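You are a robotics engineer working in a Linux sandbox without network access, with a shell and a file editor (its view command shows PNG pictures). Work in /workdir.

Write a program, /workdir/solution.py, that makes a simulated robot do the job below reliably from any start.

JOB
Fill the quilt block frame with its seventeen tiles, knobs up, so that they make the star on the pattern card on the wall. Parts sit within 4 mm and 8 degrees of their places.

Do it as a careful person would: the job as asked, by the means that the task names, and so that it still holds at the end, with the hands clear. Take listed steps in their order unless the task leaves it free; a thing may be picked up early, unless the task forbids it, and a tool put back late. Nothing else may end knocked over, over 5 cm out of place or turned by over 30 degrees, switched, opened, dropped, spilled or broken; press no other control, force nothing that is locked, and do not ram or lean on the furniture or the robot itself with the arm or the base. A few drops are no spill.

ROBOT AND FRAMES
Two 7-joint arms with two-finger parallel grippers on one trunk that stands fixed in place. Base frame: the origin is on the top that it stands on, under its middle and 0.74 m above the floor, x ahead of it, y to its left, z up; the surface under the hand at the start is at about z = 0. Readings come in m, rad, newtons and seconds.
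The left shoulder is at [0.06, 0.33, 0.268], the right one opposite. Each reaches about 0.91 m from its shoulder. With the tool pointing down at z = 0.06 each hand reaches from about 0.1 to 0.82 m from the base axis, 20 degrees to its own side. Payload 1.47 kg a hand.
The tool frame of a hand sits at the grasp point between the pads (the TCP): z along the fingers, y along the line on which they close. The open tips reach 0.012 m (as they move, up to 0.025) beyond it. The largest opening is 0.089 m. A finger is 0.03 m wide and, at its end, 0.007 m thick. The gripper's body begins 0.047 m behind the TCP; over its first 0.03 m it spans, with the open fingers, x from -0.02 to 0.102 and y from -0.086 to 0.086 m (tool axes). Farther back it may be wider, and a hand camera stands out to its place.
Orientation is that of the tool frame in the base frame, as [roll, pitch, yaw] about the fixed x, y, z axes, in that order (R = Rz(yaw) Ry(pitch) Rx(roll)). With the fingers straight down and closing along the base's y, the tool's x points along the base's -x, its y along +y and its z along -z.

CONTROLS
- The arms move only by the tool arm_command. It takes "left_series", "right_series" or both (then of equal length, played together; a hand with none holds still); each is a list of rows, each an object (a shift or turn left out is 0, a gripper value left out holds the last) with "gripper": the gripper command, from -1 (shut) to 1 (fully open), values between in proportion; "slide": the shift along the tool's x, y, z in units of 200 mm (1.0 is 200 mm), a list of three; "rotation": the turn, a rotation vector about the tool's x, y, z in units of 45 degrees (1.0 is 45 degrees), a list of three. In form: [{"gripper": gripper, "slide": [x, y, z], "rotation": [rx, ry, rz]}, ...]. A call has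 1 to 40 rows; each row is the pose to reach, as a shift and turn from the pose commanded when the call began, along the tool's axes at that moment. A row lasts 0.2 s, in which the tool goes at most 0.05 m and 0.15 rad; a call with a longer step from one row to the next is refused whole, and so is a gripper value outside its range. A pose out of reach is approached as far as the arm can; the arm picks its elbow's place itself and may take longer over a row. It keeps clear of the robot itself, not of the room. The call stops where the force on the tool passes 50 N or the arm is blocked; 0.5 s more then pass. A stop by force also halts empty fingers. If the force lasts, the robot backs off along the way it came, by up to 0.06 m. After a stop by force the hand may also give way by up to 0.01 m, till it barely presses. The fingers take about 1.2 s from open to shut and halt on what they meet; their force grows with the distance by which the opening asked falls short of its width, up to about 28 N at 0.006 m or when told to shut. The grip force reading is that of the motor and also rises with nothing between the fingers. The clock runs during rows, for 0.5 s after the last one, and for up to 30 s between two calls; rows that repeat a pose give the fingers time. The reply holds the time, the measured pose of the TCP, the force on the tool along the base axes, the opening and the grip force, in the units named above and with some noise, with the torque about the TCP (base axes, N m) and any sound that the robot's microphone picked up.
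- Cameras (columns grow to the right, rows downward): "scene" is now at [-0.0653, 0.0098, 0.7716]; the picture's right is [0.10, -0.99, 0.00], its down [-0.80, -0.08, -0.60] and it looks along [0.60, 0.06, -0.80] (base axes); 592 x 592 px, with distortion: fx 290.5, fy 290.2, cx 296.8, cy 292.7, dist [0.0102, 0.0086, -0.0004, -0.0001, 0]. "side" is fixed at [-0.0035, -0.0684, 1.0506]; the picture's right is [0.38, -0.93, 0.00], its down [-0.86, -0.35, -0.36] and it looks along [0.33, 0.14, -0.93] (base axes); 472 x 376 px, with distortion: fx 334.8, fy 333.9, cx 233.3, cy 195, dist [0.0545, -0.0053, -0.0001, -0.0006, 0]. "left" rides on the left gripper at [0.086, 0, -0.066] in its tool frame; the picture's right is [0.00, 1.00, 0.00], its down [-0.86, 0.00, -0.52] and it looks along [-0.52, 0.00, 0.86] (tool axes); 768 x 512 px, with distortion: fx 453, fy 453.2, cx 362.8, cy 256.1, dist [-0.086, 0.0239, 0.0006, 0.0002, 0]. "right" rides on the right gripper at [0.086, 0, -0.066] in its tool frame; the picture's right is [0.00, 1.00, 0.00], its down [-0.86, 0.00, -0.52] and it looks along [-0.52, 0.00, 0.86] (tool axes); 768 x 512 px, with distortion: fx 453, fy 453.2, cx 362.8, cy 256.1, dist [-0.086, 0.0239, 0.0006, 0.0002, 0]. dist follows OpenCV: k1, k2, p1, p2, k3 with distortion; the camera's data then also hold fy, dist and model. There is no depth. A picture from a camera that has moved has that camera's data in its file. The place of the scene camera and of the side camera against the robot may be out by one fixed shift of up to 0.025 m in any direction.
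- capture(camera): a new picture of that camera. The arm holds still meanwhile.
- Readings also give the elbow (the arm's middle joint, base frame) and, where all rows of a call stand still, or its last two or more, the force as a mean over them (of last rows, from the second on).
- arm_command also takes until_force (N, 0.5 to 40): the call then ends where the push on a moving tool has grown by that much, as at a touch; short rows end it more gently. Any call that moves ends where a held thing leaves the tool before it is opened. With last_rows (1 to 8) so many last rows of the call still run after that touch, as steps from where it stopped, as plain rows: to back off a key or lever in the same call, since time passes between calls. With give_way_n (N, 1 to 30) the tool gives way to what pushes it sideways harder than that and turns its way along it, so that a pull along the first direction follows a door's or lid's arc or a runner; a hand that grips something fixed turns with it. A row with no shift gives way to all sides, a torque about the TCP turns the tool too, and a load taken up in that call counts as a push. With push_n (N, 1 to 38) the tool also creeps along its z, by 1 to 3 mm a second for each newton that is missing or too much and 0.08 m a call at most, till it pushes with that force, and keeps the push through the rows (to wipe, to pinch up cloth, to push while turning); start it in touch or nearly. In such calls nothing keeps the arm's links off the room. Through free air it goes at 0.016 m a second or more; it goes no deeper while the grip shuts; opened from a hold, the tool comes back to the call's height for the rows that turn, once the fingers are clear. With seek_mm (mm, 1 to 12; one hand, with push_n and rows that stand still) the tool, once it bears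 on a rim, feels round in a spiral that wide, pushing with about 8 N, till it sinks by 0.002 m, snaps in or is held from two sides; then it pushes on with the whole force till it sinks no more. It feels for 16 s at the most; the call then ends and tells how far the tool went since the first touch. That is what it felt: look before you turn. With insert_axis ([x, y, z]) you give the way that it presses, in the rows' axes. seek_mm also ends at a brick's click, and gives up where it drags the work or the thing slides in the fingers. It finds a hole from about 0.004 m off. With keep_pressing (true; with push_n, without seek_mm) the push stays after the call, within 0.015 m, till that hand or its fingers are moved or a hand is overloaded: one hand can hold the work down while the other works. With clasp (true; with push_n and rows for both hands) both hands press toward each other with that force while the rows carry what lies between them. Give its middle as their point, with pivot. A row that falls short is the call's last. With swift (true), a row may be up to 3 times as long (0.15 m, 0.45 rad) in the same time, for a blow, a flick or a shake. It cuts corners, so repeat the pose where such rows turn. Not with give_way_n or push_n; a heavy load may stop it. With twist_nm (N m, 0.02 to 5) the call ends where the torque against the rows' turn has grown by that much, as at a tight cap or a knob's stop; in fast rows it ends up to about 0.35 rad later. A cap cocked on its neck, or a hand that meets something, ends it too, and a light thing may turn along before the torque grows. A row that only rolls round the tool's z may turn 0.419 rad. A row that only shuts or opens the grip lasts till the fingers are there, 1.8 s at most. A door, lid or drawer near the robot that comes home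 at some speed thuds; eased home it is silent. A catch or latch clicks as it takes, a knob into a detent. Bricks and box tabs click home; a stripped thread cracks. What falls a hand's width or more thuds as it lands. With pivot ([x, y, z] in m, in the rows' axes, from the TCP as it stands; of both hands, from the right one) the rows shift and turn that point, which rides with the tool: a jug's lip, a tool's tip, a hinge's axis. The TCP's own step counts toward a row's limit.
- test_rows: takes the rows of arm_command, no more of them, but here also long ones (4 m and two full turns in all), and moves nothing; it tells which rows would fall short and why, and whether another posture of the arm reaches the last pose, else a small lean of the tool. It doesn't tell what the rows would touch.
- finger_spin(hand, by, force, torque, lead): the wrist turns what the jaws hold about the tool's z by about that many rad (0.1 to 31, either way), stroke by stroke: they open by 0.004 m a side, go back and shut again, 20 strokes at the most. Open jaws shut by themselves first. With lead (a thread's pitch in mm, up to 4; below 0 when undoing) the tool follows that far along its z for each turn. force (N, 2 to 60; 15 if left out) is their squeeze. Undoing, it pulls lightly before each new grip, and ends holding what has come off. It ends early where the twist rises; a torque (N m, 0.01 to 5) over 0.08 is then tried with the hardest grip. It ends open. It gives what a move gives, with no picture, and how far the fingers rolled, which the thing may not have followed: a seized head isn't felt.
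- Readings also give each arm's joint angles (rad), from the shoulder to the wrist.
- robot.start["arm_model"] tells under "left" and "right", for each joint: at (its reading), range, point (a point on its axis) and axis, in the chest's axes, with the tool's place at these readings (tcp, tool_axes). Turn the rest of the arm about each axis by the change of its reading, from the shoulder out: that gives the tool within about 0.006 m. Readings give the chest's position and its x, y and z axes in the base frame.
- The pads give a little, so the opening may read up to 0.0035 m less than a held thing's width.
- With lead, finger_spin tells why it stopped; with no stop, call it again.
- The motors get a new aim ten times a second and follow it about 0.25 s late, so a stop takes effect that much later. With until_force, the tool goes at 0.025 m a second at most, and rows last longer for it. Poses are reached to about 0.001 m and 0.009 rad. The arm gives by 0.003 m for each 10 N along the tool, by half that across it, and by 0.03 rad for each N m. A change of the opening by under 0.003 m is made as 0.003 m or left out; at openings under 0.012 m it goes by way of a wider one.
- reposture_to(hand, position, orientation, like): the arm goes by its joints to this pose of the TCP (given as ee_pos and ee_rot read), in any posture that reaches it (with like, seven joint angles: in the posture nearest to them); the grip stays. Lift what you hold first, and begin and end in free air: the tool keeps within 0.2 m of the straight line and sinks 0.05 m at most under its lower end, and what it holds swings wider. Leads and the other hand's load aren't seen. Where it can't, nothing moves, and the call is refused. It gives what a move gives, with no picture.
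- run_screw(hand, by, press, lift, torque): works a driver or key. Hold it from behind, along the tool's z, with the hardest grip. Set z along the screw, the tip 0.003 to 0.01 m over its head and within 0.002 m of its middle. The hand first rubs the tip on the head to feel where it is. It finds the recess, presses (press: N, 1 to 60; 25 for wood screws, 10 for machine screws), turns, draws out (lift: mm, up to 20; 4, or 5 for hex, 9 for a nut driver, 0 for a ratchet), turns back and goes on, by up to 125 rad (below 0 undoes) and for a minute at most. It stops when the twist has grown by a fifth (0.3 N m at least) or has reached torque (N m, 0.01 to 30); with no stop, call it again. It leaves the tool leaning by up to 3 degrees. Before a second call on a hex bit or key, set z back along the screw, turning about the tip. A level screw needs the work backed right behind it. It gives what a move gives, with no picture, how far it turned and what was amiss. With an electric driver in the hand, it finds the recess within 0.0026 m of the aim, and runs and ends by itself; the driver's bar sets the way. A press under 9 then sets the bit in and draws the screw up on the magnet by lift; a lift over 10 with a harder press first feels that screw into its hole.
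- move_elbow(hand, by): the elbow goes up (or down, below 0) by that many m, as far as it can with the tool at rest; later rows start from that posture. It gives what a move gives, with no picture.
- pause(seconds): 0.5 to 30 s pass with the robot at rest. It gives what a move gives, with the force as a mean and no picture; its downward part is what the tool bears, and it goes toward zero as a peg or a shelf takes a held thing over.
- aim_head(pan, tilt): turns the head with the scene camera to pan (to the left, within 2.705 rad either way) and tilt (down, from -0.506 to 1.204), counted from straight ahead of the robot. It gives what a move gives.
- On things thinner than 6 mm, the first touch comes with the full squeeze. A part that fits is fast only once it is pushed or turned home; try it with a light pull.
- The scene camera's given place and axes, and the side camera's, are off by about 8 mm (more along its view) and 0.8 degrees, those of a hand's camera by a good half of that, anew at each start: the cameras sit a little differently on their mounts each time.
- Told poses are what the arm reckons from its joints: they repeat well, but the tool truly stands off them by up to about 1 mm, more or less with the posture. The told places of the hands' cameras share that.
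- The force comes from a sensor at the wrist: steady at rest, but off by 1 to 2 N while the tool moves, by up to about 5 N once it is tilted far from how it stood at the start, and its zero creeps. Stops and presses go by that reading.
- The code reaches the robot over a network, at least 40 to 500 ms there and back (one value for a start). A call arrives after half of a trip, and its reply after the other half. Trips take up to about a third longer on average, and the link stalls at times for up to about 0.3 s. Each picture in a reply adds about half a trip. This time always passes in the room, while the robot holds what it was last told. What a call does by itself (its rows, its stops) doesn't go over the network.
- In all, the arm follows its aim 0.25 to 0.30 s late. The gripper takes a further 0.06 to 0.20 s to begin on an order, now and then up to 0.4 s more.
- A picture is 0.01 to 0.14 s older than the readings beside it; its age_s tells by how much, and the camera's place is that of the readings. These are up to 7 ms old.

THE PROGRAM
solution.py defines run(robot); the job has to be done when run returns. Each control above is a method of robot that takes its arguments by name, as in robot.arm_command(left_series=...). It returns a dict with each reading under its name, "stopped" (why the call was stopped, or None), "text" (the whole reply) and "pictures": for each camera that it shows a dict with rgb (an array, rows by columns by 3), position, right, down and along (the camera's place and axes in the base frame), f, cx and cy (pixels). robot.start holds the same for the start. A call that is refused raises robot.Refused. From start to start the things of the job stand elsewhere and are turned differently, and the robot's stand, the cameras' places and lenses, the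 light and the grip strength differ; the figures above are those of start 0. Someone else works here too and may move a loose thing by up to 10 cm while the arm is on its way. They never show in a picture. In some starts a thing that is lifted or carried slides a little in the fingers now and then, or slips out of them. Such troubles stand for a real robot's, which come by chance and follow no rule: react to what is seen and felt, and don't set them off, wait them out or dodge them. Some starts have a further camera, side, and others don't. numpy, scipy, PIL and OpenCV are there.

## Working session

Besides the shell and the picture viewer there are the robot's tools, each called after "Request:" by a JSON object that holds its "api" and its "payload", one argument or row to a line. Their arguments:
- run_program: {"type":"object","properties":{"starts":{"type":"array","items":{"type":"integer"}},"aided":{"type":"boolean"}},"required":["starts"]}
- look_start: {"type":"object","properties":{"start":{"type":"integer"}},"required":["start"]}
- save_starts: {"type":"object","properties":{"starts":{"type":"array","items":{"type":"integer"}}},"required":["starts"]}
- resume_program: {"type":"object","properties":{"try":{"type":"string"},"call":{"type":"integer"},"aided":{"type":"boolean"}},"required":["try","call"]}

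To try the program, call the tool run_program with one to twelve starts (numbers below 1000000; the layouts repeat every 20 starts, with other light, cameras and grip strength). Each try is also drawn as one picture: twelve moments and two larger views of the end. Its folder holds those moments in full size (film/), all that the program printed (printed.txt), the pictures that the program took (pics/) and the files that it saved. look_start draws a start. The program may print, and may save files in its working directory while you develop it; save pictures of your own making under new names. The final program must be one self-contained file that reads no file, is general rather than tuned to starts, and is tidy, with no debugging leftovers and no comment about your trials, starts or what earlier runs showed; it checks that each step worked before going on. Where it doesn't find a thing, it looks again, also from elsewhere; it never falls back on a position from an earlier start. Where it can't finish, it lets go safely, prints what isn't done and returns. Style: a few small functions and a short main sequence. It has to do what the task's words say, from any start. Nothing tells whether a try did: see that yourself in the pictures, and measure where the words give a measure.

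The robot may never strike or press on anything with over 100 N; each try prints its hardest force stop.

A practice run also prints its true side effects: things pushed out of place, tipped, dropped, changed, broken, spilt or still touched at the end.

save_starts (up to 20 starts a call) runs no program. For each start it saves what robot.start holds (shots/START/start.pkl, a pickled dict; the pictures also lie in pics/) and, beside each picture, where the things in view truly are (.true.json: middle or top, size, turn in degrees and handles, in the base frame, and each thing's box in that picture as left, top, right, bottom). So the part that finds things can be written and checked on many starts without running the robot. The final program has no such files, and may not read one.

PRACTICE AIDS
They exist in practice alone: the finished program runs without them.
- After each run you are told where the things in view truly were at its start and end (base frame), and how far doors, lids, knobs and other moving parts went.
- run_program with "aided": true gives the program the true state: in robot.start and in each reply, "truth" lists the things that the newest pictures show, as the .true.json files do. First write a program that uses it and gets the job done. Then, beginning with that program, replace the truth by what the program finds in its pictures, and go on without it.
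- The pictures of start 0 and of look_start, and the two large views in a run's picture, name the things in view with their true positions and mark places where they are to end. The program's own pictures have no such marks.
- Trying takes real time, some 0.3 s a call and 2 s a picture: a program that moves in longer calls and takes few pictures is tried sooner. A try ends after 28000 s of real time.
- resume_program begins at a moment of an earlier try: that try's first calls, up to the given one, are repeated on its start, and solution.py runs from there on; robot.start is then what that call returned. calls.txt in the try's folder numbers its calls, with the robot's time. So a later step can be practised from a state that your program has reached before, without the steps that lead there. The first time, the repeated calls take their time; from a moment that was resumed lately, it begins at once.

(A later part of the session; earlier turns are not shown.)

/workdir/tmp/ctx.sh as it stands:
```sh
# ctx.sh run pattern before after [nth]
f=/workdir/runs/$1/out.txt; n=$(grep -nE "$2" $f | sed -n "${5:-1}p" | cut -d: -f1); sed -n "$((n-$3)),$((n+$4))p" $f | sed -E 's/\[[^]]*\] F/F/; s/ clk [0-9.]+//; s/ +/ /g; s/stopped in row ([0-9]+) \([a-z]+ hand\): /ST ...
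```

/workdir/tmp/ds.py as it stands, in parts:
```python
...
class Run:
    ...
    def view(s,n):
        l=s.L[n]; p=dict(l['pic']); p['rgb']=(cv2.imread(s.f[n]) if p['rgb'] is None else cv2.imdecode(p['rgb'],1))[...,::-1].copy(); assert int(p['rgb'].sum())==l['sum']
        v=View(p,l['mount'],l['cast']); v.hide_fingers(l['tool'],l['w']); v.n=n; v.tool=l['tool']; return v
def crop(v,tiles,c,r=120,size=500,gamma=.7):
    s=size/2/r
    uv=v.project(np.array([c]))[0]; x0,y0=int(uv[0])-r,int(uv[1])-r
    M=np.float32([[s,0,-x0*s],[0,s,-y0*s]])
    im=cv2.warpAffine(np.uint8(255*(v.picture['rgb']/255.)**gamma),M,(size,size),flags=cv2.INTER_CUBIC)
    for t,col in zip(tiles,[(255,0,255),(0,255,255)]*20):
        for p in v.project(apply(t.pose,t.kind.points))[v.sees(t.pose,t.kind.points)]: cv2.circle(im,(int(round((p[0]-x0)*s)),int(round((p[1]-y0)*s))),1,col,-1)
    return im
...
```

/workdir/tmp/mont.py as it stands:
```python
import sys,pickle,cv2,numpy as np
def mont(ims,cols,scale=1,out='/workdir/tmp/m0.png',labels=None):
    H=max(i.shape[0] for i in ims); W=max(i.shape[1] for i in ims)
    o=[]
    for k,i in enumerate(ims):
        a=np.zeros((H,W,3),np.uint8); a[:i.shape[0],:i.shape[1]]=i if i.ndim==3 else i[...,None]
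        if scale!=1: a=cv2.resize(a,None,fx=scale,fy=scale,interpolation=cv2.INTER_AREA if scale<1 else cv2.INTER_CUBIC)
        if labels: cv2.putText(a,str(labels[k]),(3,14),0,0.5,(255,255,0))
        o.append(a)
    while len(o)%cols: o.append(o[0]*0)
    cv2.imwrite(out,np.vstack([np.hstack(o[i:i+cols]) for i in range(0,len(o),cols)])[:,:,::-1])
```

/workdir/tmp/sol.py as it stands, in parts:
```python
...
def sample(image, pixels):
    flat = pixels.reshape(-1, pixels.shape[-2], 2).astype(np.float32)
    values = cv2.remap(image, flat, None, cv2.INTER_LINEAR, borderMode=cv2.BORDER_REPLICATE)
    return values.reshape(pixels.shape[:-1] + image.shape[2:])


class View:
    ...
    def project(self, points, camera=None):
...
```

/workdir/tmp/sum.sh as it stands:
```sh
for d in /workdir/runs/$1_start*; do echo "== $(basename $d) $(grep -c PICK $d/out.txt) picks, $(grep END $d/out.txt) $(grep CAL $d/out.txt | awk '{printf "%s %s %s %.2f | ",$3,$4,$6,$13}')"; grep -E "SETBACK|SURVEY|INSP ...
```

Request:
{"api": "run_program", "payload": {
  "starts": [60,62,63,64,65,66,67,68,69,70,72,75]
}}

```text
start 60: the program ran to its end; ended at 827 s after 525 calls; force stops 0; side effects: none; picture: runs/013_start60/film.png
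truly, at the start (base frame, m): large square tile middle [0.481, 0.193, 0.023], turned 110.0 degrees; small square tile middle [0.475, -0.19, 0.023], turned -90.0 degrees; large triangle tile middle [0.346, 0.215, 0.023], turned -45.0 degrees; blue triangle tile middle [0.41, 0.461, 0.023], turned 13.0 degrees; red triangle tile middle [0.507, 0.322, 0.023], turned 150.0 degrees; small square tile middle [0.421, -0.433, 0.023], turned 59.0 degrees; large triangle tile middle [0.219, 0.197, 0.023], turned -30.0 degrees; blue triangle tile middle [0.517, -0.304, 0.023], turned -71.0 degrees; red triangle tile middle [0.397, -0.182, 0.023], turned 90.0 degrees; small square tile middle [0.238, -0.19, 0.023], turned -90.0 degrees; large triangle tile middle [0.36, 0.338, 0.023], turned -152.0 degrees; blue triangle tile middle [0.323, -0.177, 0.023], turned 0.0 degrees; red triangle tile middle [0.289, -0.283, 0.023], turned -38.0 degrees; small square tile middle [0.219, -0.389, 0.023], turned 43.0 degrees; large triangle tile middle [0.168, 0.438, 0.013], turned 124.0 degrees; blue triangle tile middle [0.327, -0.388, 0.023], turned -90.0 degrees
truly, at the end (base frame, m): large square tile middle [0.34, 0.002, 0.031], turned 90.0 degrees; small square tile middle [0.264, 0.077, 0.031], turned 0.0 degrees; large triangle tile middle [0.44, 0.001, 0.031], turned -45.0 degrees; blue triangle tile middle [0.363, -0.075, 0.031], turned 180.0 degrees; red triangle tile middle [0.314, -0.074, 0.031], turned -90.0 degrees; small square tile middle [0.264, -0.075, 0.031], turned 90.0 degrees; large triangle tile middle [0.34, 0.101, 0.031], turned 45.0 degrees; blue triangle tile middle [0.314, 0.077, 0.031], turned 0.0 degrees; red triangle tile middle [0.415, -0.025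, 0.031], turned 0.0 degrees; small square tile middle [0.416, 0.076, 0.031], turned -90.0 degrees; large triangle tile middle [0.239, 0.001, 0.031], turned 135.0 degrees; blue triangle tile middle [0.415, 0.026, 0.031], turned -90.0 degrees; red triangle tile middle [0.365, 0.076, 0.031], turned 90.0 degrees; small square tile middle [0.415, -0.075, 0.031], turned 90.0 degrees; large triangle tile middle [0.338, -0.1, 0.031], turned -135.0 degrees; blue triangle tile middle [0.264, -0.024, 0.031], turned 90.0 degrees
Looking again: a green square slipped out of the fingers
Looking again: a green square slipped out of the fingers
Looking again: a cream triangle won't go into its seat
Looking again: the left arm can't reach there safely
Done: all seventeen tiles sit in the frame as on the card.

start 62: the program ran to its end; ended at 623 s after 379 calls; force stops 0; side effects: none; picture: runs/013_start62/film.png
truly, at the start (base frame, m): large square tile middle [0.519, 0.262, 0.023], turned -175.0 degrees; small square tile middle [0.525, 0.033, 0.022], turned -90.0 degrees; large triangle tile middle [0.346, 0.265, 0.023], turned -45.0 degrees; blue triangle tile middle [0.474, 0.405, 0.023], turned -4.0 degrees; red triangle tile middle [0.554, 0.372, 0.013], turned -55.0 degrees; small square tile middle [0.385, -0.22, 0.023], turned -90.0 degrees; large triangle tile middle [0.209, 0.26, 0.023], turned 59.0 degrees; blue triangle tile middle [0.473, -0.223, 0.023], turned -90.0 degrees; red triangle tile middle [0.397, -0.132, 0.023], turned 90.0 degrees; small square tile middle [0.488, -0.322, 0.023], turned -143.0 degrees; large triangle tile middle [0.309, 0.4, 0.023], turned 135.0 degrees; blue triangle tile middle [0.311, -0.22,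 0.023], turned -140.0 degrees; red triangle tile middle [0.381, -0.401, 0.023], turned 143.0 degrees; small square tile middle [0.216, -0.275, 0.023], turned -91.0 degrees; large triangle tile middle [0.186, 0.42, 0.023], turned 153.0 degrees; blue triangle tile middle [0.208, -0.17, 0.023], turned 99.0 degrees
truly, at the end (base frame, m): large square tile middle [0.34, 0.05, 0.031], turned 180.0 degrees; small square tile middle [0.416, 0.125, 0.031], turned -90.0 degrees; large triangle tile middle [0.44, 0.05, 0.031], turned -45.0 degrees; blue triangle tile middle [0.366, -0.026, 0.031], turned 180.0 degrees; red triangle tile middle [0.365, 0.126, 0.031], turned 90.0 degrees; small square tile middle [0.264, 0.125, 0.031], turned 0.0 degrees; large triangle tile middle [0.34, 0.15, 0.031], turned 45.0 degrees; blue triangle tile middle [0.264, 0.024, 0.031], turned 90.0 degrees; red triangle tile middle [0.415, 0.024, 0.031], turned -1.0 degrees; small square tile middle [0.415, -0.026, 0.031], turned -90.0 degrees; large triangle tile middle [0.24, 0.05, 0.031], turned 135.0 degrees; blue triangle tile middle [0.315, 0.126, 0.031], turned 1.0 degrees; red triangle tile middle [0.315, -0.026, 0.031], turned -90.0 degrees; small square tile middle [0.265, -0.026, 0.031], turned -90.0 degrees; large triangle tile middle [0.34, -0.05, 0.031], turned -135.0 degrees; blue triangle tile middle [0.416, 0.076, 0.031], turned -90.0 degrees
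Looking again: the fingers missed the knob of a blue triangle
Done: all seventeen tiles sit in the frame as on the card.

start 63: the program ran to its end; ended at 710 s after 377 calls; force stops 0; side effects: none; picture: runs/013_start63/film.png
truly, at the start (base frame, m): large square tile middle [0.435, 0.21, 0.023], turned -90.0 degrees; small square tile middle [0.501, -0.051, 0.023], turned 66.0 degrees; large triangle tile middle [0.346, 0.215, 0.023], turned -45.0 degrees; blue triangle tile middle [0.549, 0.344, 0.013], turned -44.0 degrees; red triangle tile middle [0.446, 0.404, 0.023], turned 162.0 degrees; small square tile middle [0.219, -0.266, 0.023], turned 174.0 degrees; large triangle tile middle [0.225, 0.19, 0.023], turned 147.0 degrees; blue triangle tile middle [0.435, -0.247, 0.023], turned -178.0 degrees; red triangle tile middle [0.34, -0.177, 0.023], turned 119.0 degrees; small square tile middle [0.215, -0.365, 0.023], turned 125.0 degrees; large triangle tile middle [0.351, 0.399, 0.023], turned 70.0 degrees; blue triangle tile middle [0.464, -0.438, 0.023], turned -48.0 degrees; red triangle tile middle [0.297, -0.283, 0.023], turned 180.0 degrees; small square tile middle [0.489, -0.348, 0.023], turned 178.0 degrees; large triangle tile middle [0.194, 0.372, 0.023], turned 91.0 degrees; blue triangle tile middle [0.231, -0.171, 0.023], turned 46.0 degrees
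truly, at the end (base frame, m): large square tile middle [0.34, 0.0, 0.031], turned -90.0 degrees; small square tile middle [0.415, 0.075, 0.031], turned 90.0 degrees; large triangle tile middle [0.339, 0.1, 0.031], turned 45.0 degrees; blue triangle tile middle [0.263, -0.026, 0.031], turned 91.0 degrees; red triangle tile middle [0.264, 0.025, 0.031], turned 179.0 degrees; small square tile middle [0.264, 0.075, 0.031], turned -180.0 degrees; large triangle tile middle [0.44, 0.001, 0.031], turned -45.0 degrees; blue triangle tile middle [0.315, 0.076, 0.031], turned 0.0 degrees; red triangle tile middle [0.415, -0.026, 0.031], turned 0.0 degrees; small square tile middle [0.415, -0.076, 0.031], turned 180.0 degrees; large triangle tile middle [0.239, 0.0, 0.031], turned 135.0 degrees; blue triangle tile middle [0.364, -0.076, 0.031], turned -180.0 degrees; red triangle tile middle [0.365, 0.075, 0.031], turned 90.0 degrees; small square tile middle [0.264, -0.076, 0.031], turned -90.0 degrees; large triangle tile middle [0.338, -0.101, 0.031], turned -135.0 degrees; blue triangle tile middle [0.415, 0.026, 0.031], turned -89.0 degrees
Looking again: the fingers missed the knob of a cream triangle
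Done: all seventeen tiles sit in the frame as on the card.

start 64: the program ran to its end; ended at 646 s after 374 calls; force stops 0; side effects: none; picture: runs/013_start64/film.png
truly, at the start (base frame, m): large square tile middle [0.393, 0.112, 0.023], turned 11.0 degrees; small square tile middle [0.469, -0.151, 0.023], turned -135.0 degrees; large triangle tile middle [0.119, 0.07, 0.018], turned -176.0 degrees; blue triangle tile middle [0.392, 0.34, 0.023], turned -149.0 degrees; red triangle tile middle [0.47, 0.257, 0.023], turned 2.0 degrees; small square tile middle [0.276, -0.384, 0.023], turned 114.0 degrees; large triangle tile middle [0.227, 0.117, 0.023], turned 71.0 degrees; red triangle tile middle [0.408, -0.27, 0.023], turned -150.0 degrees; small square tile middle [0.188, -0.29, 0.023], turned -90.0 degrees; large triangle tile middle [0.294, 0.26, 0.023], turned 90.0 degrees; blue triangle tile middle [0.273, -0.277, 0.023], turned 0.0 degrees; red triangle tile middle [0.467, -0.467, 0.023], turned 12.0 degrees; large triangle tile middle [0.287, 0.359, 0.023], turned 28.0 degrees; blue triangle tile middle [0.19, -0.364, 0.023], turned 0.0 degrees; red triangle tile middle [0.39, -0.405, 0.023], turned -106.0 degrees; quilt block project board middle [0.31, -0.1, 0.009], turned -90.0 degrees
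truly, at the end (base frame, m): large square tile middle [0.29, -0.101, 0.031], turned 1.0 degrees; small square tile middle [0.366, -0.025, 0.031], turned -90.0 degrees; large triangle tile middle [0.291, 0.0, 0.031], turned 45.0 degrees; blue triangle tile middle [0.316, -0.176, 0.031], turned 180.0 degrees; red triangle tile middle [0.214, -0.074, 0.031], turned 180.0 degrees; small square tile middle [0.214, -0.176, 0.031], turned 180.0 degrees; large triangle tile middle [0.39, -0.1, 0.031], turned -45.0 degrees; blue triangle tile middle [0.214, -0.125, 0.031], turned 90.0 degrees; red triangle tile middle [0.366, -0.126, 0.031], turned 0.0 degrees; small square tile middle [0.215, -0.025, 0.031], turned 0.0 degrees; large triangle tile middle [0.19, -0.1, 0.031], turned 135.0 degrees; blue triangle tile middle [0.366, -0.075, 0.031], turned -90.0 degrees; red triangle tile middle [0.264, -0.176, 0.031], turned -90.0 degrees; small square tile middle [0.366, -0.176, 0.031], turned 0.0 degrees; large triangle tile middle [0.29, -0.201, 0.031], turned -135.0 degrees; blue triangle tile middle [0.264, -0.025, 0.031], turned -1.0 degrees
Looking again: the fingers missed the knob of a red triangle
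Done: all seventeen tiles sit in the frame as on the card.

start 65: the program ran to its end; ended at 722 s after 420 calls; force stops 0; side effects: none; picture: runs/013_start65/film.png
truly, at the start (base frame, m): large square tile middle [0.502, 0.206, 0.023], turned -112.0 degrees; small square tile middle [0.512, -0.174, 0.023], turned -146.0 degrees; large triangle tile middle [0.293, 0.17, 0.023], turned -101.0 degrees; blue triangle tile middle [0.407, 0.471, 0.02], turned 106.0 degrees; red triangle tile middle [0.499, 0.333, 0.023], turned 26.0 degrees; small square tile middle [0.484, -0.387, 0.023], turned 100.0 degrees; large triangle tile middle [0.169, 0.021, 0.018], turned 173.0 degrees; blue triangle tile middle [0.463, -0.274, 0.023], turned 72.0 degrees; red triangle tile middle [0.397, -0.182, 0.023], turned 90.0 degrees; small square tile middle [0.237, -0.411, 0.023], turned 36.0 degrees; large triangle tile middle [0.172, 0.204, 0.013], turned 134.0 degrees; blue triangle tile middle [0.323, -0.177, 0.023], turned 0.0 degrees; red triangle tile middle [0.297, -0.283, 0.023], turned 180.0 degrees; small square tile middle [0.315, -0.36, 0.023], turned -90.0 degrees; large triangle tile middle [0.226, 0.35, 0.023], turned 135.0 degrees; blue triangle tile middle [0.193, -0.274, 0.023], turned 161.0 degrees
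truly, at the end (base frame, m): large square tile middle [0.34, 0.0, 0.031], turned -179.0 degrees; small square tile middle [0.415, 0.075, 0.031], turned -90.0 degrees; large triangle tile middle [0.341, 0.1, 0.031], turned 45.0 degrees; blue triangle tile middle [0.366, -0.076, 0.031], turned -179.0 degrees; red triangle tile middle [0.265, 0.025, 0.031], turned -180.0 degrees; small square tile middle [0.264, -0.076, 0.031], turned 180.0 degrees; large triangle tile middle [0.44, -0.001, 0.031], turned -45.0 degrees; blue triangle tile middle [0.264, -0.026, 0.031], turned 90.0 degrees; red triangle tile middle [0.416, -0.026, 0.031], turned -1.0 degrees; small square tile middle [0.416, -0.076, 0.031], turned 90.0 degrees; large triangle tile middle [0.24, 0.0, 0.031], turned 135.0 degrees; blue triangle tile middle [0.415, 0.026, 0.031], turned -91.0 degrees; red triangle tile middle [0.365, 0.075, 0.031], turned 90.0 degrees; small square tile middle [0.265, 0.075, 0.031], turned 0.0 degrees; large triangle tile middle [0.341, -0.1, 0.031], turned -135.0 degrees; blue triangle tile middle [0.315, 0.075, 0.031], turned 0.0 degrees
Looking again: the fingers missed the knob of a green square
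Looking again: the right arm can't reach there safely
Done: all seventeen tiles sit in the frame as on the card.

start 66: the program ran to its end; ended at 611 s after 378 calls; force stops 0; side effects: none; picture: runs/013_start66/film.png
truly, at the start (base frame, m): large square tile middle [0.435, 0.21, 0.023], turned -90.0 degrees; small square tile middle [0.512, -0.045, 0.023], turned 49.0 degrees; large triangle tile middle [0.291, 0.236, 0.023], turned -81.0 degrees; blue triangle tile middle [0.448, 0.453, 0.023], turned 26.0 degrees; red triangle tile middle [0.511, 0.36, 0.023], turned 37.0 degrees; small square tile middle [0.331, -0.402, 0.023], turned 180.0 degrees; large triangle tile middle [0.184, 0.23, 0.02], turned 179.0 degrees; blue triangle tile middle [0.523, -0.287, 0.022], turned 142.0 degrees; red triangle tile middle [0.397, -0.182, 0.023], turned 90.0 degrees; small square tile middle [0.238, -0.19, 0.023], turned -90.0 degrees; large triangle tile middle [0.352, 0.328, 0.023], turned -9.0 degrees; blue triangle tile middle [0.323, -0.177, 0.023], turned 0.0 degrees; red triangle tile middle [0.498, -0.409, 0.023], turned -98.0 degrees; small square tile middle [0.251, -0.354, 0.023], turned -150.0 degrees; large triangle tile middle [0.204, 0.349, 0.023], turned 89.0 degrees; blue triangle tile middle [0.213, -0.269, 0.023], turned -40.0 degrees
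truly, at the end (base frame, m): large square tile middle [0.34, 0.001, 0.031], turned -91.0 degrees; small square tile middle [0.415, 0.076, 0.031], turned 90.0 degrees; large triangle tile middle [0.44, 0.001, 0.031], turned -45.0 degrees; blue triangle tile middle [0.365, -0.074, 0.031], turned 178.0 degrees; red triangle tile middle [0.264, 0.026, 0.031], turned -180.0 degrees; small square tile middle [0.416, -0.076, 0.031], turned -90.0 degrees; large triangle tile middle [0.339, 0.1, 0.031], turned 45.0 degrees; blue triangle tile middle [0.264, -0.025, 0.031], turned 90.0 degrees; red triangle tile middle [0.415, -0.026, 0.031], turned -1.0 degrees; small square tile middle [0.264, 0.076, 0.031], turned -90.0 degrees; large triangle tile middle [0.24, 0.0, 0.031], turned 135.0 degrees; blue triangle tile middle [0.415, 0.026, 0.031], turned -90.0 degrees; red triangle tile middle [0.315, -0.075, 0.031], turned -90.0 degrees; small square tile middle [0.264, -0.075, 0.031], turned -90.0 degrees; large triangle tile middle [0.34, -0.1, 0.031], turned -135.0 degrees; blue triangle tile middle [0.314, 0.076, 0.031], turned 0.0 degrees
Looking again: the left arm can't reach there safely
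Done: all seventeen tiles sit in the frame as on the card.

start 67: the program ran to its end; ended at 609 s after 348 calls; force stops 0; side effects: none; picture: runs/013_start67/film.png
truly, at the start (base frame, m): large square tile middle [0.435, 0.26, 0.023], turned -90.0 degrees; small square tile middle [0.475, -0.14, 0.023], turned -90.0 degrees; large triangle tile middle [0.346, 0.265, 0.023], turned -45.0 degrees; blue triangle tile middle [0.422, 0.497, 0.023], turned 4.0 degrees; red triangle tile middle [0.311, 0.499, 0.023], turned -73.0 degrees; small square tile middle [0.304, -0.142, 0.023], turned 92.0 degrees; large triangle tile middle [0.167, 0.25, 0.018], turned 173.0 degrees; blue triangle tile middle [0.55, -0.222, 0.013], turned -63.0 degrees; red triangle tile middle [0.397, -0.132, 0.023], turned 90.0 degrees; small square tile middle [0.219, -0.145, 0.023], turned 88.0 degrees; large triangle tile middle [0.526, 0.471, 0.022], turned 53.0 degrees; blue triangle tile middle [0.373, -0.389, 0.023], turned 96.0 degrees; red triangle tile middle [0.288, -0.26, 0.023], turned 152.0 degrees; small square tile middle [0.212, -0.259, 0.023], turned 176.0 degrees; large triangle tile middle [0.321, 0.394, 0.023], turned -54.0 degrees; blue triangle tile middle [0.22, -0.339, 0.023], turned -78.0 degrees
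truly, at the end (base frame, m): large square tile middle [0.339, 0.05, 0.031], turned -90.0 degrees; small square tile middle [0.264, -0.026, 0.031], turned -90.0 degrees; large triangle tile middle [0.44, 0.049, 0.031], turned -45.0 degrees; blue triangle tile middle [0.264, 0.024, 0.031], turned 90.0 degrees; red triangle tile middle [0.314, -0.026, 0.031], turned -91.0 degrees; small square tile middle [0.416, 0.126, 0.031], turned 90.0 degrees; large triangle tile middle [0.341, 0.15, 0.031], turned 45.0 degrees; blue triangle tile middle [0.416, 0.075, 0.031], turned -89.0 degrees; red triangle tile middle [0.416, 0.024, 0.031], turned 0.0 degrees; small square tile middle [0.264, 0.126, 0.031], turned 90.0 degrees; large triangle tile middle [0.34, -0.05, 0.031], turned -135.0 degrees; blue triangle tile middle [0.366, -0.026, 0.031], turned 179.0 degrees; red triangle tile middle [0.366, 0.125, 0.031], turned 90.0 degrees; small square tile middle [0.416, -0.026, 0.031], turned -180.0 degrees; large triangle tile middle [0.24, 0.049, 0.031], turned 135.0 degrees; blue triangle tile middle [0.314, 0.125, 0.031], turned 0.0 degrees
Done: all seventeen tiles sit in the frame as on the card.

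start 68: the program ran to its end; ended at 558 s after 334 calls; force stops 0; side effects: none; picture: runs/013_start68/film.png
truly, at the start (base frame, m): large square tile middle [0.435, 0.21, 0.023], turned -90.0 degrees; small square tile middle [0.51, -0.059, 0.023], turned -80.0 degrees; large triangle tile middle [0.346, 0.215, 0.023], turned -45.0 degrees; blue triangle tile middle [0.392, 0.448, 0.023], turned -128.0 degrees; red triangle tile middle [0.35, 0.372, 0.023], turned -173.0 degrees; small square tile middle [0.317, -0.182, 0.023], turned -171.0 degrees; large triangle tile middle [0.239, 0.189, 0.023], turned -111.0 degrees; blue triangle tile middle [0.473, -0.273, 0.023], turned -90.0 degrees; red triangle tile middle [0.501, -0.136, 0.023], turned 103.0 degrees; small square tile middle [0.22, -0.184, 0.023], turned 13.0 degrees; large triangle tile middle [0.268, 0.452, 0.023], turned 5.0 degrees; blue triangle tile middle [0.52, -0.348, 0.023], turned 11.0 degrees; red triangle tile middle [0.377, -0.315, 0.023], turned -96.0 degrees; small square tile middle [0.26, -0.35, 0.023], turned 92.0 degrees; large triangle tile middle [0.176, 0.329, 0.019], turned 89.0 degrees; blue triangle tile middle [0.206, -0.27, 0.023], turned 28.0 degrees
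truly, at the end (base frame, m): large square tile middle [0.341, 0.0, 0.031], turned -91.0 degrees; small square tile middle [0.416, 0.076, 0.031], turned -90.0 degrees; large triangle tile middle [0.44, 0.0, 0.031], turned -45.0 degrees; blue triangle tile middle [0.366, -0.076, 0.031], turned -179.0 degrees; red triangle tile middle [0.265, 0.025, 0.031], turned -180.0 degrees; small square tile middle [0.264, 0.076, 0.031], turned -180.0 degrees; large triangle tile middle [0.34, 0.1, 0.031], turned 45.0 degrees; blue triangle tile middle [0.416, 0.026, 0.031], turned -89.0 degrees; red triangle tile middle [0.416, -0.026, 0.031], turned 0.0 degrees; small square tile middle [0.264, -0.076, 0.031], turned 0.0 degrees; large triangle tile middle [0.34, -0.1, 0.031], turned -135.0 degrees; blue triangle tile middle [0.264, -0.026, 0.031], turned 90.0 degrees; red triangle tile middle [0.365, 0.075, 0.031], turned 91.0 degrees; small square tile middle [0.416, -0.076, 0.031], turned 90.0 degrees; large triangle tile middle [0.24, 0.0, 0.031], turned 135.0 degrees; blue triangle tile middle [0.315, 0.075, 0.031], turned 0.0 degrees
Done: all seventeen tiles sit in the frame as on the card.

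start 69: the program ran to its end; ended at 656 s after 375 calls; force stops 0; side effects: none; picture: runs/013_start69/film.png
truly, at the start (base frame, m): large square tile middle [0.435, 0.21, 0.023], turned -90.0 degrees; small square tile middle [0.503, -0.09, 0.023], turned 100.0 degrees; large triangle tile middle [0.434, 0.447, 0.023], turned -22.0 degrees; blue triangle tile middle [0.339, 0.32, 0.023], turned -172.0 degrees; red triangle tile middle [0.537, 0.391, 0.019], turned -115.0 degrees; small square tile middle [0.488, -0.383, 0.023], turned -168.0 degrees; large triangle tile middle [0.271, 0.215, 0.023], turned -45.0 degrees; blue triangle tile middle [0.473, -0.273, 0.023], turned -90.0 degrees; red triangle tile middle [0.46, -0.2, 0.023], turned -131.0 degrees; small square tile middle [0.183, -0.166, 0.02], turned 39.0 degrees; large triangle tile middle [0.278, 0.452, 0.023], turned 79.0 degrees; blue triangle tile middle [0.323, -0.177, 0.023], turned 0.0 degrees; red triangle tile middle [0.275, -0.289, 0.023], turned -42.0 degrees; small square tile middle [0.365, -0.456, 0.023], turned 111.0 degrees; large triangle tile middle [0.172, 0.38, 0.018], turned 178.0 degrees; blue triangle tile middle [0.241, -0.372, 0.023], turned -46.0 degrees
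truly, at the end (base frame, m): large square tile middle [0.34, 0.0, 0.031], turned -91.0 degrees; small square tile middle [0.416, 0.076, 0.031], turned 90.0 degrees; large triangle tile middle [0.34, -0.1, 0.031], turned -135.0 degrees; blue triangle tile middle [0.265, -0.025, 0.031], turned 92.0 degrees; red triangle tile middle [0.315, -0.075, 0.031], turned -91.0 degrees; small square tile middle [0.265, -0.075, 0.031], turned -90.0 degrees; large triangle tile middle [0.44, 0.0, 0.031], turned -45.0 degrees; blue triangle tile middle [0.314, 0.076, 0.031], turned 0.0 degrees; red triangle tile middle [0.416, -0.025, 0.031], turned 1.0 degrees; small square tile middle [0.264, 0.076, 0.031], turned 0.0 degrees; large triangle tile middle [0.24, 0.001, 0.031], turned 135.0 degrees; blue triangle tile middle [0.415, 0.027, 0.031], turned -90.0 degrees; red triangle tile middle [0.366, 0.076, 0.031], turned 90.0 degrees; small square tile middle [0.416, -0.075, 0.031], turned -180.0 degrees; large triangle tile middle [0.339, 0.1, 0.031], turned 45.0 degrees; blue triangle tile middle [0.367, -0.075, 0.031], turned -179.0 degrees
Looking again: the fingers missed the knob of a green square
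Done: all seventeen tiles sit in the frame as on the card.

start 70: the program ran to its end; ended at 1925 s after 1298 calls; force stops 0; side effects: none; picture: runs/013_start70/film.png
truly, at the start (base frame, m): large square tile middle [0.435, 0.26, 0.023], turned -90.0 degrees; small square tile middle [0.503, 0.045, 0.023], turned 89.0 degrees; large triangle tile middle [0.346, 0.265, 0.023], turned -45.0 degrees; blue triangle tile middle [0.431, 0.451, 0.023], turned -97.0 degrees; red triangle tile middle [0.468, 0.357, 0.023], turned -90.0 degrees; small square tile middle [0.385, -0.22, 0.023], turned -90.0 degrees; large triangle tile middle [0.271, 0.265, 0.023], turned -45.0 degrees; blue triangle tile middle [0.48, -0.234, 0.023], turned 118.0 degrees; red triangle tile middle [0.397, -0.132, 0.023], turned 90.0 degrees; small square tile middle [0.21, -0.149, 0.023], turned -59.0 degrees; large triangle tile middle [0.297, 0.519, 0.023], turned 21.0 degrees; blue triangle tile middle [0.259, -0.383, 0.023], turned 91.0 degrees; red triangle tile middle [0.214, -0.301, 0.023], turned 39.0 degrees; small square tile middle [0.314, -0.196, 0.023], turned -158.0 degrees; large triangle tile middle [0.226, 0.4, 0.023], turned 135.0 degrees; blue triangle tile middle [0.496, -0.357, 0.023], turned -59.0 degrees
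truly, at the end (base frame, m): large square tile middle [0.339, 0.05, 0.031], turned -91.0 degrees; small square tile middle [0.415, 0.125, 0.031], turned 90.0 degrees; large triangle tile middle [0.44, 0.05, 0.031], turned -45.0 degrees; blue triangle tile middle [0.315, 0.125, 0.031], turned 0.0 degrees; red triangle tile middle [0.367, 0.1, 0.045], turned 107.0 degrees; small square tile middle [0.415, -0.026, 0.031], turned -90.0 degrees; large triangle tile middle [0.34, 0.15, 0.031], turned 45.0 degrees; blue triangle tile middle [0.415, 0.076, 0.031], turned -90.0 degrees; red triangle tile middle [0.415, 0.024, 0.031], turned -1.0 degrees; small square tile middle [0.265, 0.126, 0.031], turned 0.0 degrees; large triangle tile middle [0.339, -0.05, 0.031], turned -135.0 degrees; blue triangle tile middle [0.366, -0.026, 0.031], turned -180.0 degrees; red triangle tile middle [0.365, 0.126, 0.031], turned 90.0 degrees; small square tile middle [0.264, -0.026, 0.031], turned -90.0 degrees; large triangle tile middle [0.239, 0.05, 0.031], turned 135.0 degrees; blue triangle tile middle [0.264, 0.025, 0.031], turned 90.0 degrees
Looking again: the left arm fell short: stopped (left hand): the held thing left the tool; the commanded pose is now the measured one
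Looking again: no loose red triangle is in view
Looking again: no loose red triangle is in view
Looking again: no loose red triangle is in view
Looking again: no loose red triangle is in view
Looking again: no loose red triangle is in view
Looking again: no loose red triangle is in view
Looking again: no loose red triangle is in view
Looking again: the left arm fell short: stopped in row 6 (left hand): the held thing left the tool; the commanded pose is now the measured one
Looking again: the fingers met something over a red triangle
Looking again: the fingers met something over a red triangle
Looking again: the fingers met something over a red triangle
Looking again: the fingers met something over a red triangle
Not done: these tiles are not in their places: red triangle, red triangle.

start 72: the program ran to its end; ended at 648 s after 417 calls; force stops 0; side effects: none; picture: runs/013_start72/film.png
truly, at the start (base frame, m): large square tile middle [0.435, 0.21, 0.023], turned -90.0 degrees; small square tile middle [0.475, -0.19, 0.023], turned -90.0 degrees; large triangle tile middle [0.346, 0.215, 0.023], turned -45.0 degrees; blue triangle tile middle [0.426, 0.42, 0.023], turned 128.0 degrees; red triangle tile middle [0.468, 0.307, 0.023], turned -90.0 degrees; small square tile middle [0.404, -0.35, 0.023], turned 125.0 degrees; large triangle tile middle [0.271, 0.215, 0.023], turned -45.0 degrees; blue triangle tile middle [0.535, -0.264, 0.019], turned -1.0 degrees; red triangle tile middle [0.397, -0.182, 0.023], turned 90.0 degrees; small square tile middle [0.183, -0.209, 0.019], turned 17.0 degrees; large triangle tile middle [0.331, 0.481, 0.018], turned 68.0 degrees; blue triangle tile middle [0.422, -0.428, 0.023],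 turned 106.0 degrees; red triangle tile middle [0.297, -0.283, 0.023], turned 180.0 degrees; small square tile middle [0.315, -0.36, 0.023], turned -90.0 degrees; large triangle tile middle [0.192, 0.326, 0.023], turned 118.0 degrees; blue triangle tile middle [0.224, -0.328, 0.023], turned -131.0 degrees
truly, at the end (base frame, m): large square tile middle [0.34, -0.001, 0.031], turned -91.0 degrees; small square tile middle [0.416, 0.075, 0.031], turned -90.0 degrees; large triangle tile middle [0.441, -0.001, 0.031], turned -45.0 degrees; blue triangle tile middle [0.265, -0.026, 0.031], turned 90.0 degrees; red triangle tile middle [0.264, 0.024, 0.031], turned 180.0 degrees; small square tile middle [0.265, -0.076, 0.031], turned 180.0 degrees; large triangle tile middle [0.339, 0.1, 0.031], turned 45.0 degrees; blue triangle tile middle [0.416, 0.025, 0.031], turned -90.0 degrees; red triangle tile middle [0.416, -0.026, 0.031], turned 0.0 degrees; small square tile middle [0.264, 0.075, 0.031], turned 0.0 degrees; large triangle tile middle [0.34, -0.101, 0.031], turned -135.0 degrees; blue triangle tile middle [0.365, -0.075, 0.031], turned 180.0 degrees; red triangle tile middle [0.366, 0.075, 0.031], turned 90.0 degrees; small square tile middle [0.416, -0.076, 0.031], turned -90.0 degrees; large triangle tile middle [0.24, -0.001, 0.031], turned 135.0 degrees; blue triangle tile middle [0.314, 0.075, 0.031], turned 0.0 degrees
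Looking again: the right arm fell short: stopped (right hand): the held thing left the tool; the commanded pose is now the measured one
Looking again: the fingers missed the knob of a yellow square
Done: all seventeen tiles sit in the frame as on the card.

start 75: the program ran to its end; ended at 682 s after 374 calls; force stops 0; side effects: none; picture: runs/013_start75/film.png
truly, at the start (base frame, m): large square tile middle [0.435, 0.26, 0.023], turned -90.0 degrees; small square tile middle [0.475, -0.14, 0.023], turned -90.0 degrees; large triangle tile middle [0.346, 0.265, 0.023], turned -45.0 degrees; blue triangle tile middle [0.434, 0.486, 0.023], turned -3.0 degrees; red triangle tile middle [0.514, 0.421, 0.023], turned -109.0 degrees; small square tile middle [0.242, -0.344, 0.023], turned -91.0 degrees; large triangle tile middle [0.232, 0.267, 0.023], turned -91.0 degrees; blue triangle tile middle [0.532, -0.3, 0.02], turned -122.0 degrees; red triangle tile middle [0.521, 0.068, 0.023], turned -34.0 degrees; small square tile middle [0.238, -0.14, 0.023], turned -90.0 degrees; large triangle tile middle [0.309, 0.4, 0.023], turned 135.0 degrees; blue triangle tile middle [0.323, -0.127, 0.023], turned 0.0 degrees; red triangle tile middle [0.397, -0.175, 0.023], turned 56.0 degrees; small square tile middle [0.315, -0.31, 0.023], turned -90.0 degrees; large triangle tile middle [0.252, 0.519, 0.023], turned 35.0 degrees; blue triangle tile middle [0.198, -0.261, 0.022], turned -124.0 degrees
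truly, at the end (base frame, m): large square tile middle [0.339, 0.05, 0.031], turned -91.0 degrees; small square tile middle [0.264, 0.126, 0.031], turned -90.0 degrees; large triangle tile middle [0.44, 0.05, 0.031], turned -45.0 degrees; blue triangle tile middle [0.365, -0.026, 0.031], turned 180.0 degrees; red triangle tile middle [0.314, -0.026, 0.031], turned -91.0 degrees; small square tile middle [0.415, -0.026, 0.031], turned -90.0 degrees; large triangle tile middle [0.341, 0.15, 0.031], turned 45.0 degrees; blue triangle tile middle [0.264, 0.025, 0.031], turned 90.0 degrees; red triangle tile middle [0.416, 0.024, 0.031], turned -1.0 degrees; small square tile middle [0.415, 0.125, 0.031], turned -90.0 degrees; large triangle tile middle [0.239, 0.05, 0.031], turned 135.0 degrees; blue triangle tile middle [0.415, 0.076, 0.031], turned -91.0 degrees; red triangle tile middle [0.365, 0.125, 0.031], turned 90.0 degrees; small square tile middle [0.264, -0.025, 0.031], turned 0.0 degrees; large triangle tile middle [0.34, -0.05, 0.031], turned -135.0 degrees; blue triangle tile middle [0.316, 0.126, 0.031], turned 0.0 degrees
Looking again: the fingers missed the knob of a cream triangle
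Done: all seventeen tiles sit in the frame as on the card.
```

```bash
cd /workdir/tmp; sh sum.sh 013 | grep -A1 -E "start(70|60|65|66)"; sh ctx.sh 013_start70 "held thing left" 12 8 1; grep -nE "PICK|SURVEY" ../runs/013_start70/out.txt | tail -22 | cut -c1-200
```

```text
== 013_start60 21 picks,  757 END (339.2 -0.5 y-0.0 0.96 | (339.5 -0.6 y-0.0 0.98 | 
[17 + 0];a green square slipped out of the fingers;-----------------;[17 + 0];a green square slipped out of the fingers;gg---------------;[15 + 2];a cream triangle won't go into its seat;ggggcc-----------;[11 + 6];the left arm can't reach there safely;ggggccc----------;[10 + 7];ggggccccbbbbrrrry;
--
== 013_start65 19 picks,  649 END (341.1 -0.1 y0.2 0.96 | (340.7 -0.7 y-0.1 0.96 | 
[17 + 0];the fingers missed the knob of a green square;ggg--------------;[14 + 3];the right arm can't reach there safely;ggggccccb--------;[8 + 9];ggggccccbbbbrrrry;
== 013_start66 18 picks,  574 END (338.7 0.1 y0.0 0.94 | (339.5 -0.2 y-0.1 0.98 | 
[17 + 0];the left arm can't reach there safely;ggggccc----------;[10 + 7];ggggccccbbbbrrrry;
--
== 013_start70 22 picks, 1575 END (339.7 49.6 y-0.1 0.95 | (339.5 50.3 y0.1 0.96 | 
[17 + 0];the left arm fell short: stopped (left hand): the held thing left the tool; the commanded ;ggggccccbbbbr----;[3 + 13];no loose red triangle is in view;ggggccccbbbbrrr--;[1 + 15];no loose red triangle is in view;ggggccccbbbbrrr--;[1 + 15];no loose red triangle is in view;ggggccccbbbbrrr--;[1 + 15];no loose red triangle is in view;ggggccccbbbbrrr--;[1 + 15];no loose red triangle is in view;ggggccccbbbbrrr--;[1 + 15];no loose red triangle is in view;ggggccccbbbbrrr--;[1 + 15];no loose red triangle is in view;ggggccccbbbbrrr--;[1 + 15];the left arm fell short: stopped in row 6 (left hand): the held thing left the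 tool; the c;ggggccccbbbbrrr--;[1 + 15];ggggccccbbbbr-r-y;[2 + 15];the fingers met something over a red triangle;ggggccccbbbbr-r-y;[1 + 15];the fingers met something over a red triangle;ggggccccbbbbr-r-y;[1 + 15];the fingers met something over a red triangle;ggggccccbbbbr-r-y;[2 + 15];the fingers met something over a red triangle;
 390 cmd5 r (406.4 16.4 139.9 y-14.9 t0.2) F [0.0, 0.0, 0.0] w 0.0275 
 391 look 62
 [r -0.1 0.2 y-1.3 s1.00] 392 post r (418.9 -311.2 276.0 y0.2 t0.1) F [0.0, 0.2, 0.1] w 0.0275 
 393 
PICK left red triangle (460.3 364.8 19.0 y-45.0 t0.5) seat (33.3 66.7 1.3 y135.0 t0.0) grip (-0.0 -0.0 27.0 y120.0 t0.0) (-0.0 -0.0 27.0 y120.0 t0.0)
 394 post l (459.6 364.8 130.9 y74.9 t0.5) F [0.0, -0.3, -0.3] w 0.0275 
 395 look 63
 395 refine red t 1 (460.3 364.8 19.0 y-45.0 t0.5) -> (460.2 365.0 18.7 y-44.9 t0.6) 1.00
 396 cmd4 l (459.6 364.2 70.2 y74.8 t0.7) F [0.0, -0.1, -0.3] w 0.0275 
 397 cmd9 l (460.0 365.0 46.0 y74.8 t0.7) F [0.0, -0.3, 0.0] w 0.0275 
 399 cmd1 l (460.0 365.0 45.8 y75.1 t0.7) F [0.0, -0.3, -0.2] w 0.0127 
 401 cmd6 l (459.5 364.7 97.8 y75.1 t0.7) F [0.2, -0.2, -0.5] w 0.0127 
 403 post l (437.2 229.3 97.6 y-12.1 t0.4) F [-0.4, -2.7, -0.6] w 0.0 stopped (left hand): the held thing left the tool; the commanded pose is now the
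 403 
SETBACK the left arm fell short: stopped (left hand): the held thing left the tool; the commanded pose is now the measured one
 404 cmd1 l (438.1 233.4 97.5 y-11.4 t0.4) F [-0.1, -0.2, -0.3] w 0.028 
 404 cmd1 r (419.2 -310.2 274.8 y0.2 t0.1) F [-0.2, 0.0, 0.0] w 0.0275 
 406 post l (311.5 11.5 250.1 y-126.2 t0.2) F [-0.1, -0.2, -0.3] w 0.028 
 407 look 64
 408 post l (372.0 16.0 249.7 y-45.9 t0.3) F [-0.2, -0.2, -0.3] w 0.028 
 410 look 65
342:PICK left red triangle (460.3 364.8 19.0 y-45.0 t0.5) seat (33.3 66.7 1.3 y135.0 t0.0) grip (-0.0 -0.0 27.0 y120.0 t0.0) (-0.0 -0.0 27.0 y120.0 t0.0)
430: 496 SURVEY 3 + 13 r(382.1 -371.8 19.1 y3.7 t1.2) r(213.3 -312.1 18.0 y84.0 t2.8) y(434.8 259.8 18.5 y179.8 t0.5)
432:PICK right red triangle (213.3 -312.1 18.0 y84.0 t2.8) seat (33.3 66.7 1.3 y135.0 t0.0) grip (1.2 -4.4 28.8 y-75.0 t22.9) (1.2 -4.4 28.8 y-75.0 t22.9)
452:PICK right red triangle (382.1 -371.8 19.1 y3.7 t1.2) seat (-66.7 33.3 1.3 y-135.0 t0.0) grip (0.0 -0.0 27.0 y-90.0 t0.0) (0.0 -0.0 27.0 y-90.0 t0.0)
548: 626 SURVEY 1 + 15 y(434.9 259.4 18.6 y89.9 t0.5)
631: 699 SURVEY 1 + 15 y(435.4 260.1 18.4 y179.9 t0.1)
710: 798 SURVEY 1 + 15 y(434.8 259.9 18.4 y-90.1 t0.0)
792: 869 SURVEY 1 + 15 y(435.3 259.4 18.5 y89.9 t0.1)
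870: 941 SURVEY 1 + 15 y(434.8 259.9 18.3 y-0.0 t0.3)
948:1015 SURVEY 1 + 15 y(434.9 259.4 18.5 y179.9 t0.4)
1030:1087 SURVEY 1 + 15 y(436.2 259.7 19.6 y179.8 t0.4)
1033:PICK left yellow square (436.2 259.7 19.6 y179.8 t0.4) seat (0.0 0.0 1.3 y0.0 t0.0) grip (-0.0 -0.0 27.0 y150.0 t0.0) (-0.0 -0.0 27.0 y150.0 t0.0)
1119:1200 SURVEY 1 + 15 y(434.1 259.4 18.4 y-2.8 t0.2)
1122:PICK left yellow square (434.1 259.4 18.4 y-2.8 t0.2) seat (0.0 0.0 1.3 y0.0 t0.0) grip (0.0 0.0 27.0 y-30.0 t0.0) (0.0 0.0 27.0 y-30.0 t0.0)
1225:1310 SURVEY 2 + 15 r(376.7 118.7 31.1 y135.7 t6.6) r(331.5 96.2 24.6 y63.5 t59.1)
1228:PICK left red triangle (376.7 118.7 31.1 y135.7 t6.6) seat (33.3 66.7 1.3 y135.0 t0.0) grip (0.0 -0.0 27.0 y-165.0 t0.0) (0.0 -0.0 27.0 y-165.0 t0.0)
1314:1393 SURVEY 1 + 15 r(373.0 117.1 26.9 y134.7 t1.4)
1317:PICK left red triangle (373.0 117.1 26.9 y134.7 t1.4) seat (33.3 66.7 1.3 y135.0 t0.0) grip (0.0 -0.0 27.0 y-165.0 t0.0) (0.0 -0.0 27.0 y-165.0 t0.0)
1403:1487 SURVEY 1 + 15 r(372.4 117.3 27.5 y134.7 t2.2)
1406:PICK left red triangle (372.4 117.3 27.5 y134.7 t2.2) seat (33.3 66.7 1.3 y135.0 t0.0) grip (0.0 -0.0 27.0 y-165.0 t0.0) (0.0 -0.0 27.0 y-165.0 t0.0)
1498:1565 SURVEY 2 + 15 r(374.8 117.8 28.8 y135.0 t1.5) r(324.6 57.6 17.0 y5.2 t15.0)
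1501:PICK left red triangle (374.8 117.8 28.8 y135.0 t1.5) seat (33.3 66.7 1.3 y135.0 t0.0) grip (0.0 -0.0 27.0 y-165.0 t0.0) (0.0 -0.0 27.0 y-165.0 t0.0)
```

View /workdir/runs/013_start70/film.png

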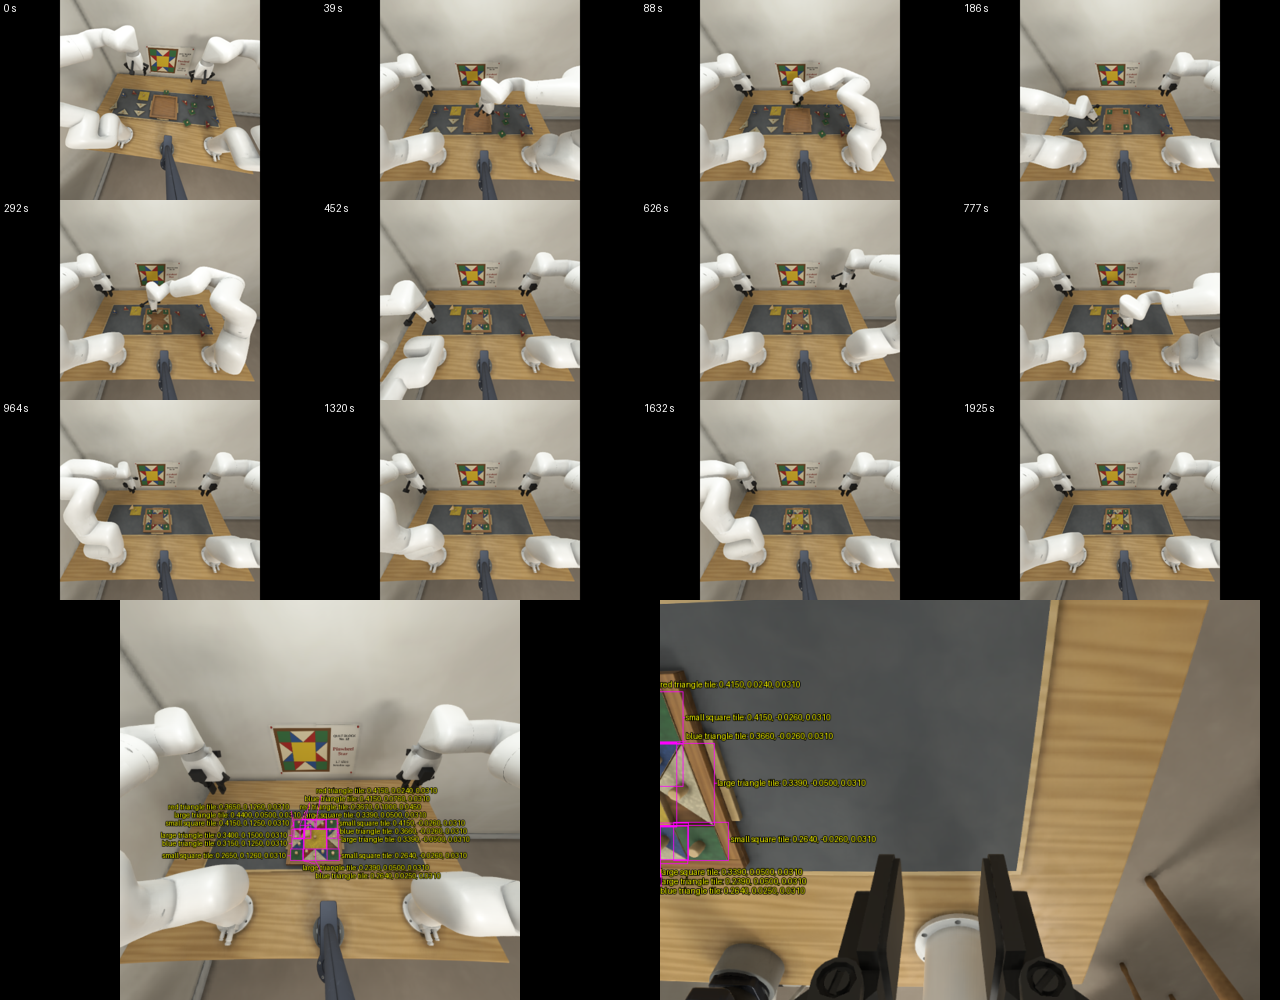

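```bash
cd /workdir/tmp; cat > x8.py <<'E'
from ds import *
R=Run(sys.argv[1]); c=np.array(eval(sys.argv[2])); ims=[]
for n in range(int(sys.argv[3]),int(sys.argv[4])):
    v=R.view(n); uv=v.project(c[None])
    if sample(v.clear,uv)[0]>.9:
        im=crop(v,[],c,int(.08*453/np.linalg.norm(v.camera[:3,3]-c)),420); cv2.putText(im,str(n),(5,20),0,.7,(255,255,0),2); ims.append(im)
mont(ims[:8],4,1)
E
python3 x8.py 013_start70 "(.435,.25,.025)" 64 100
```

```text
(no output)
```

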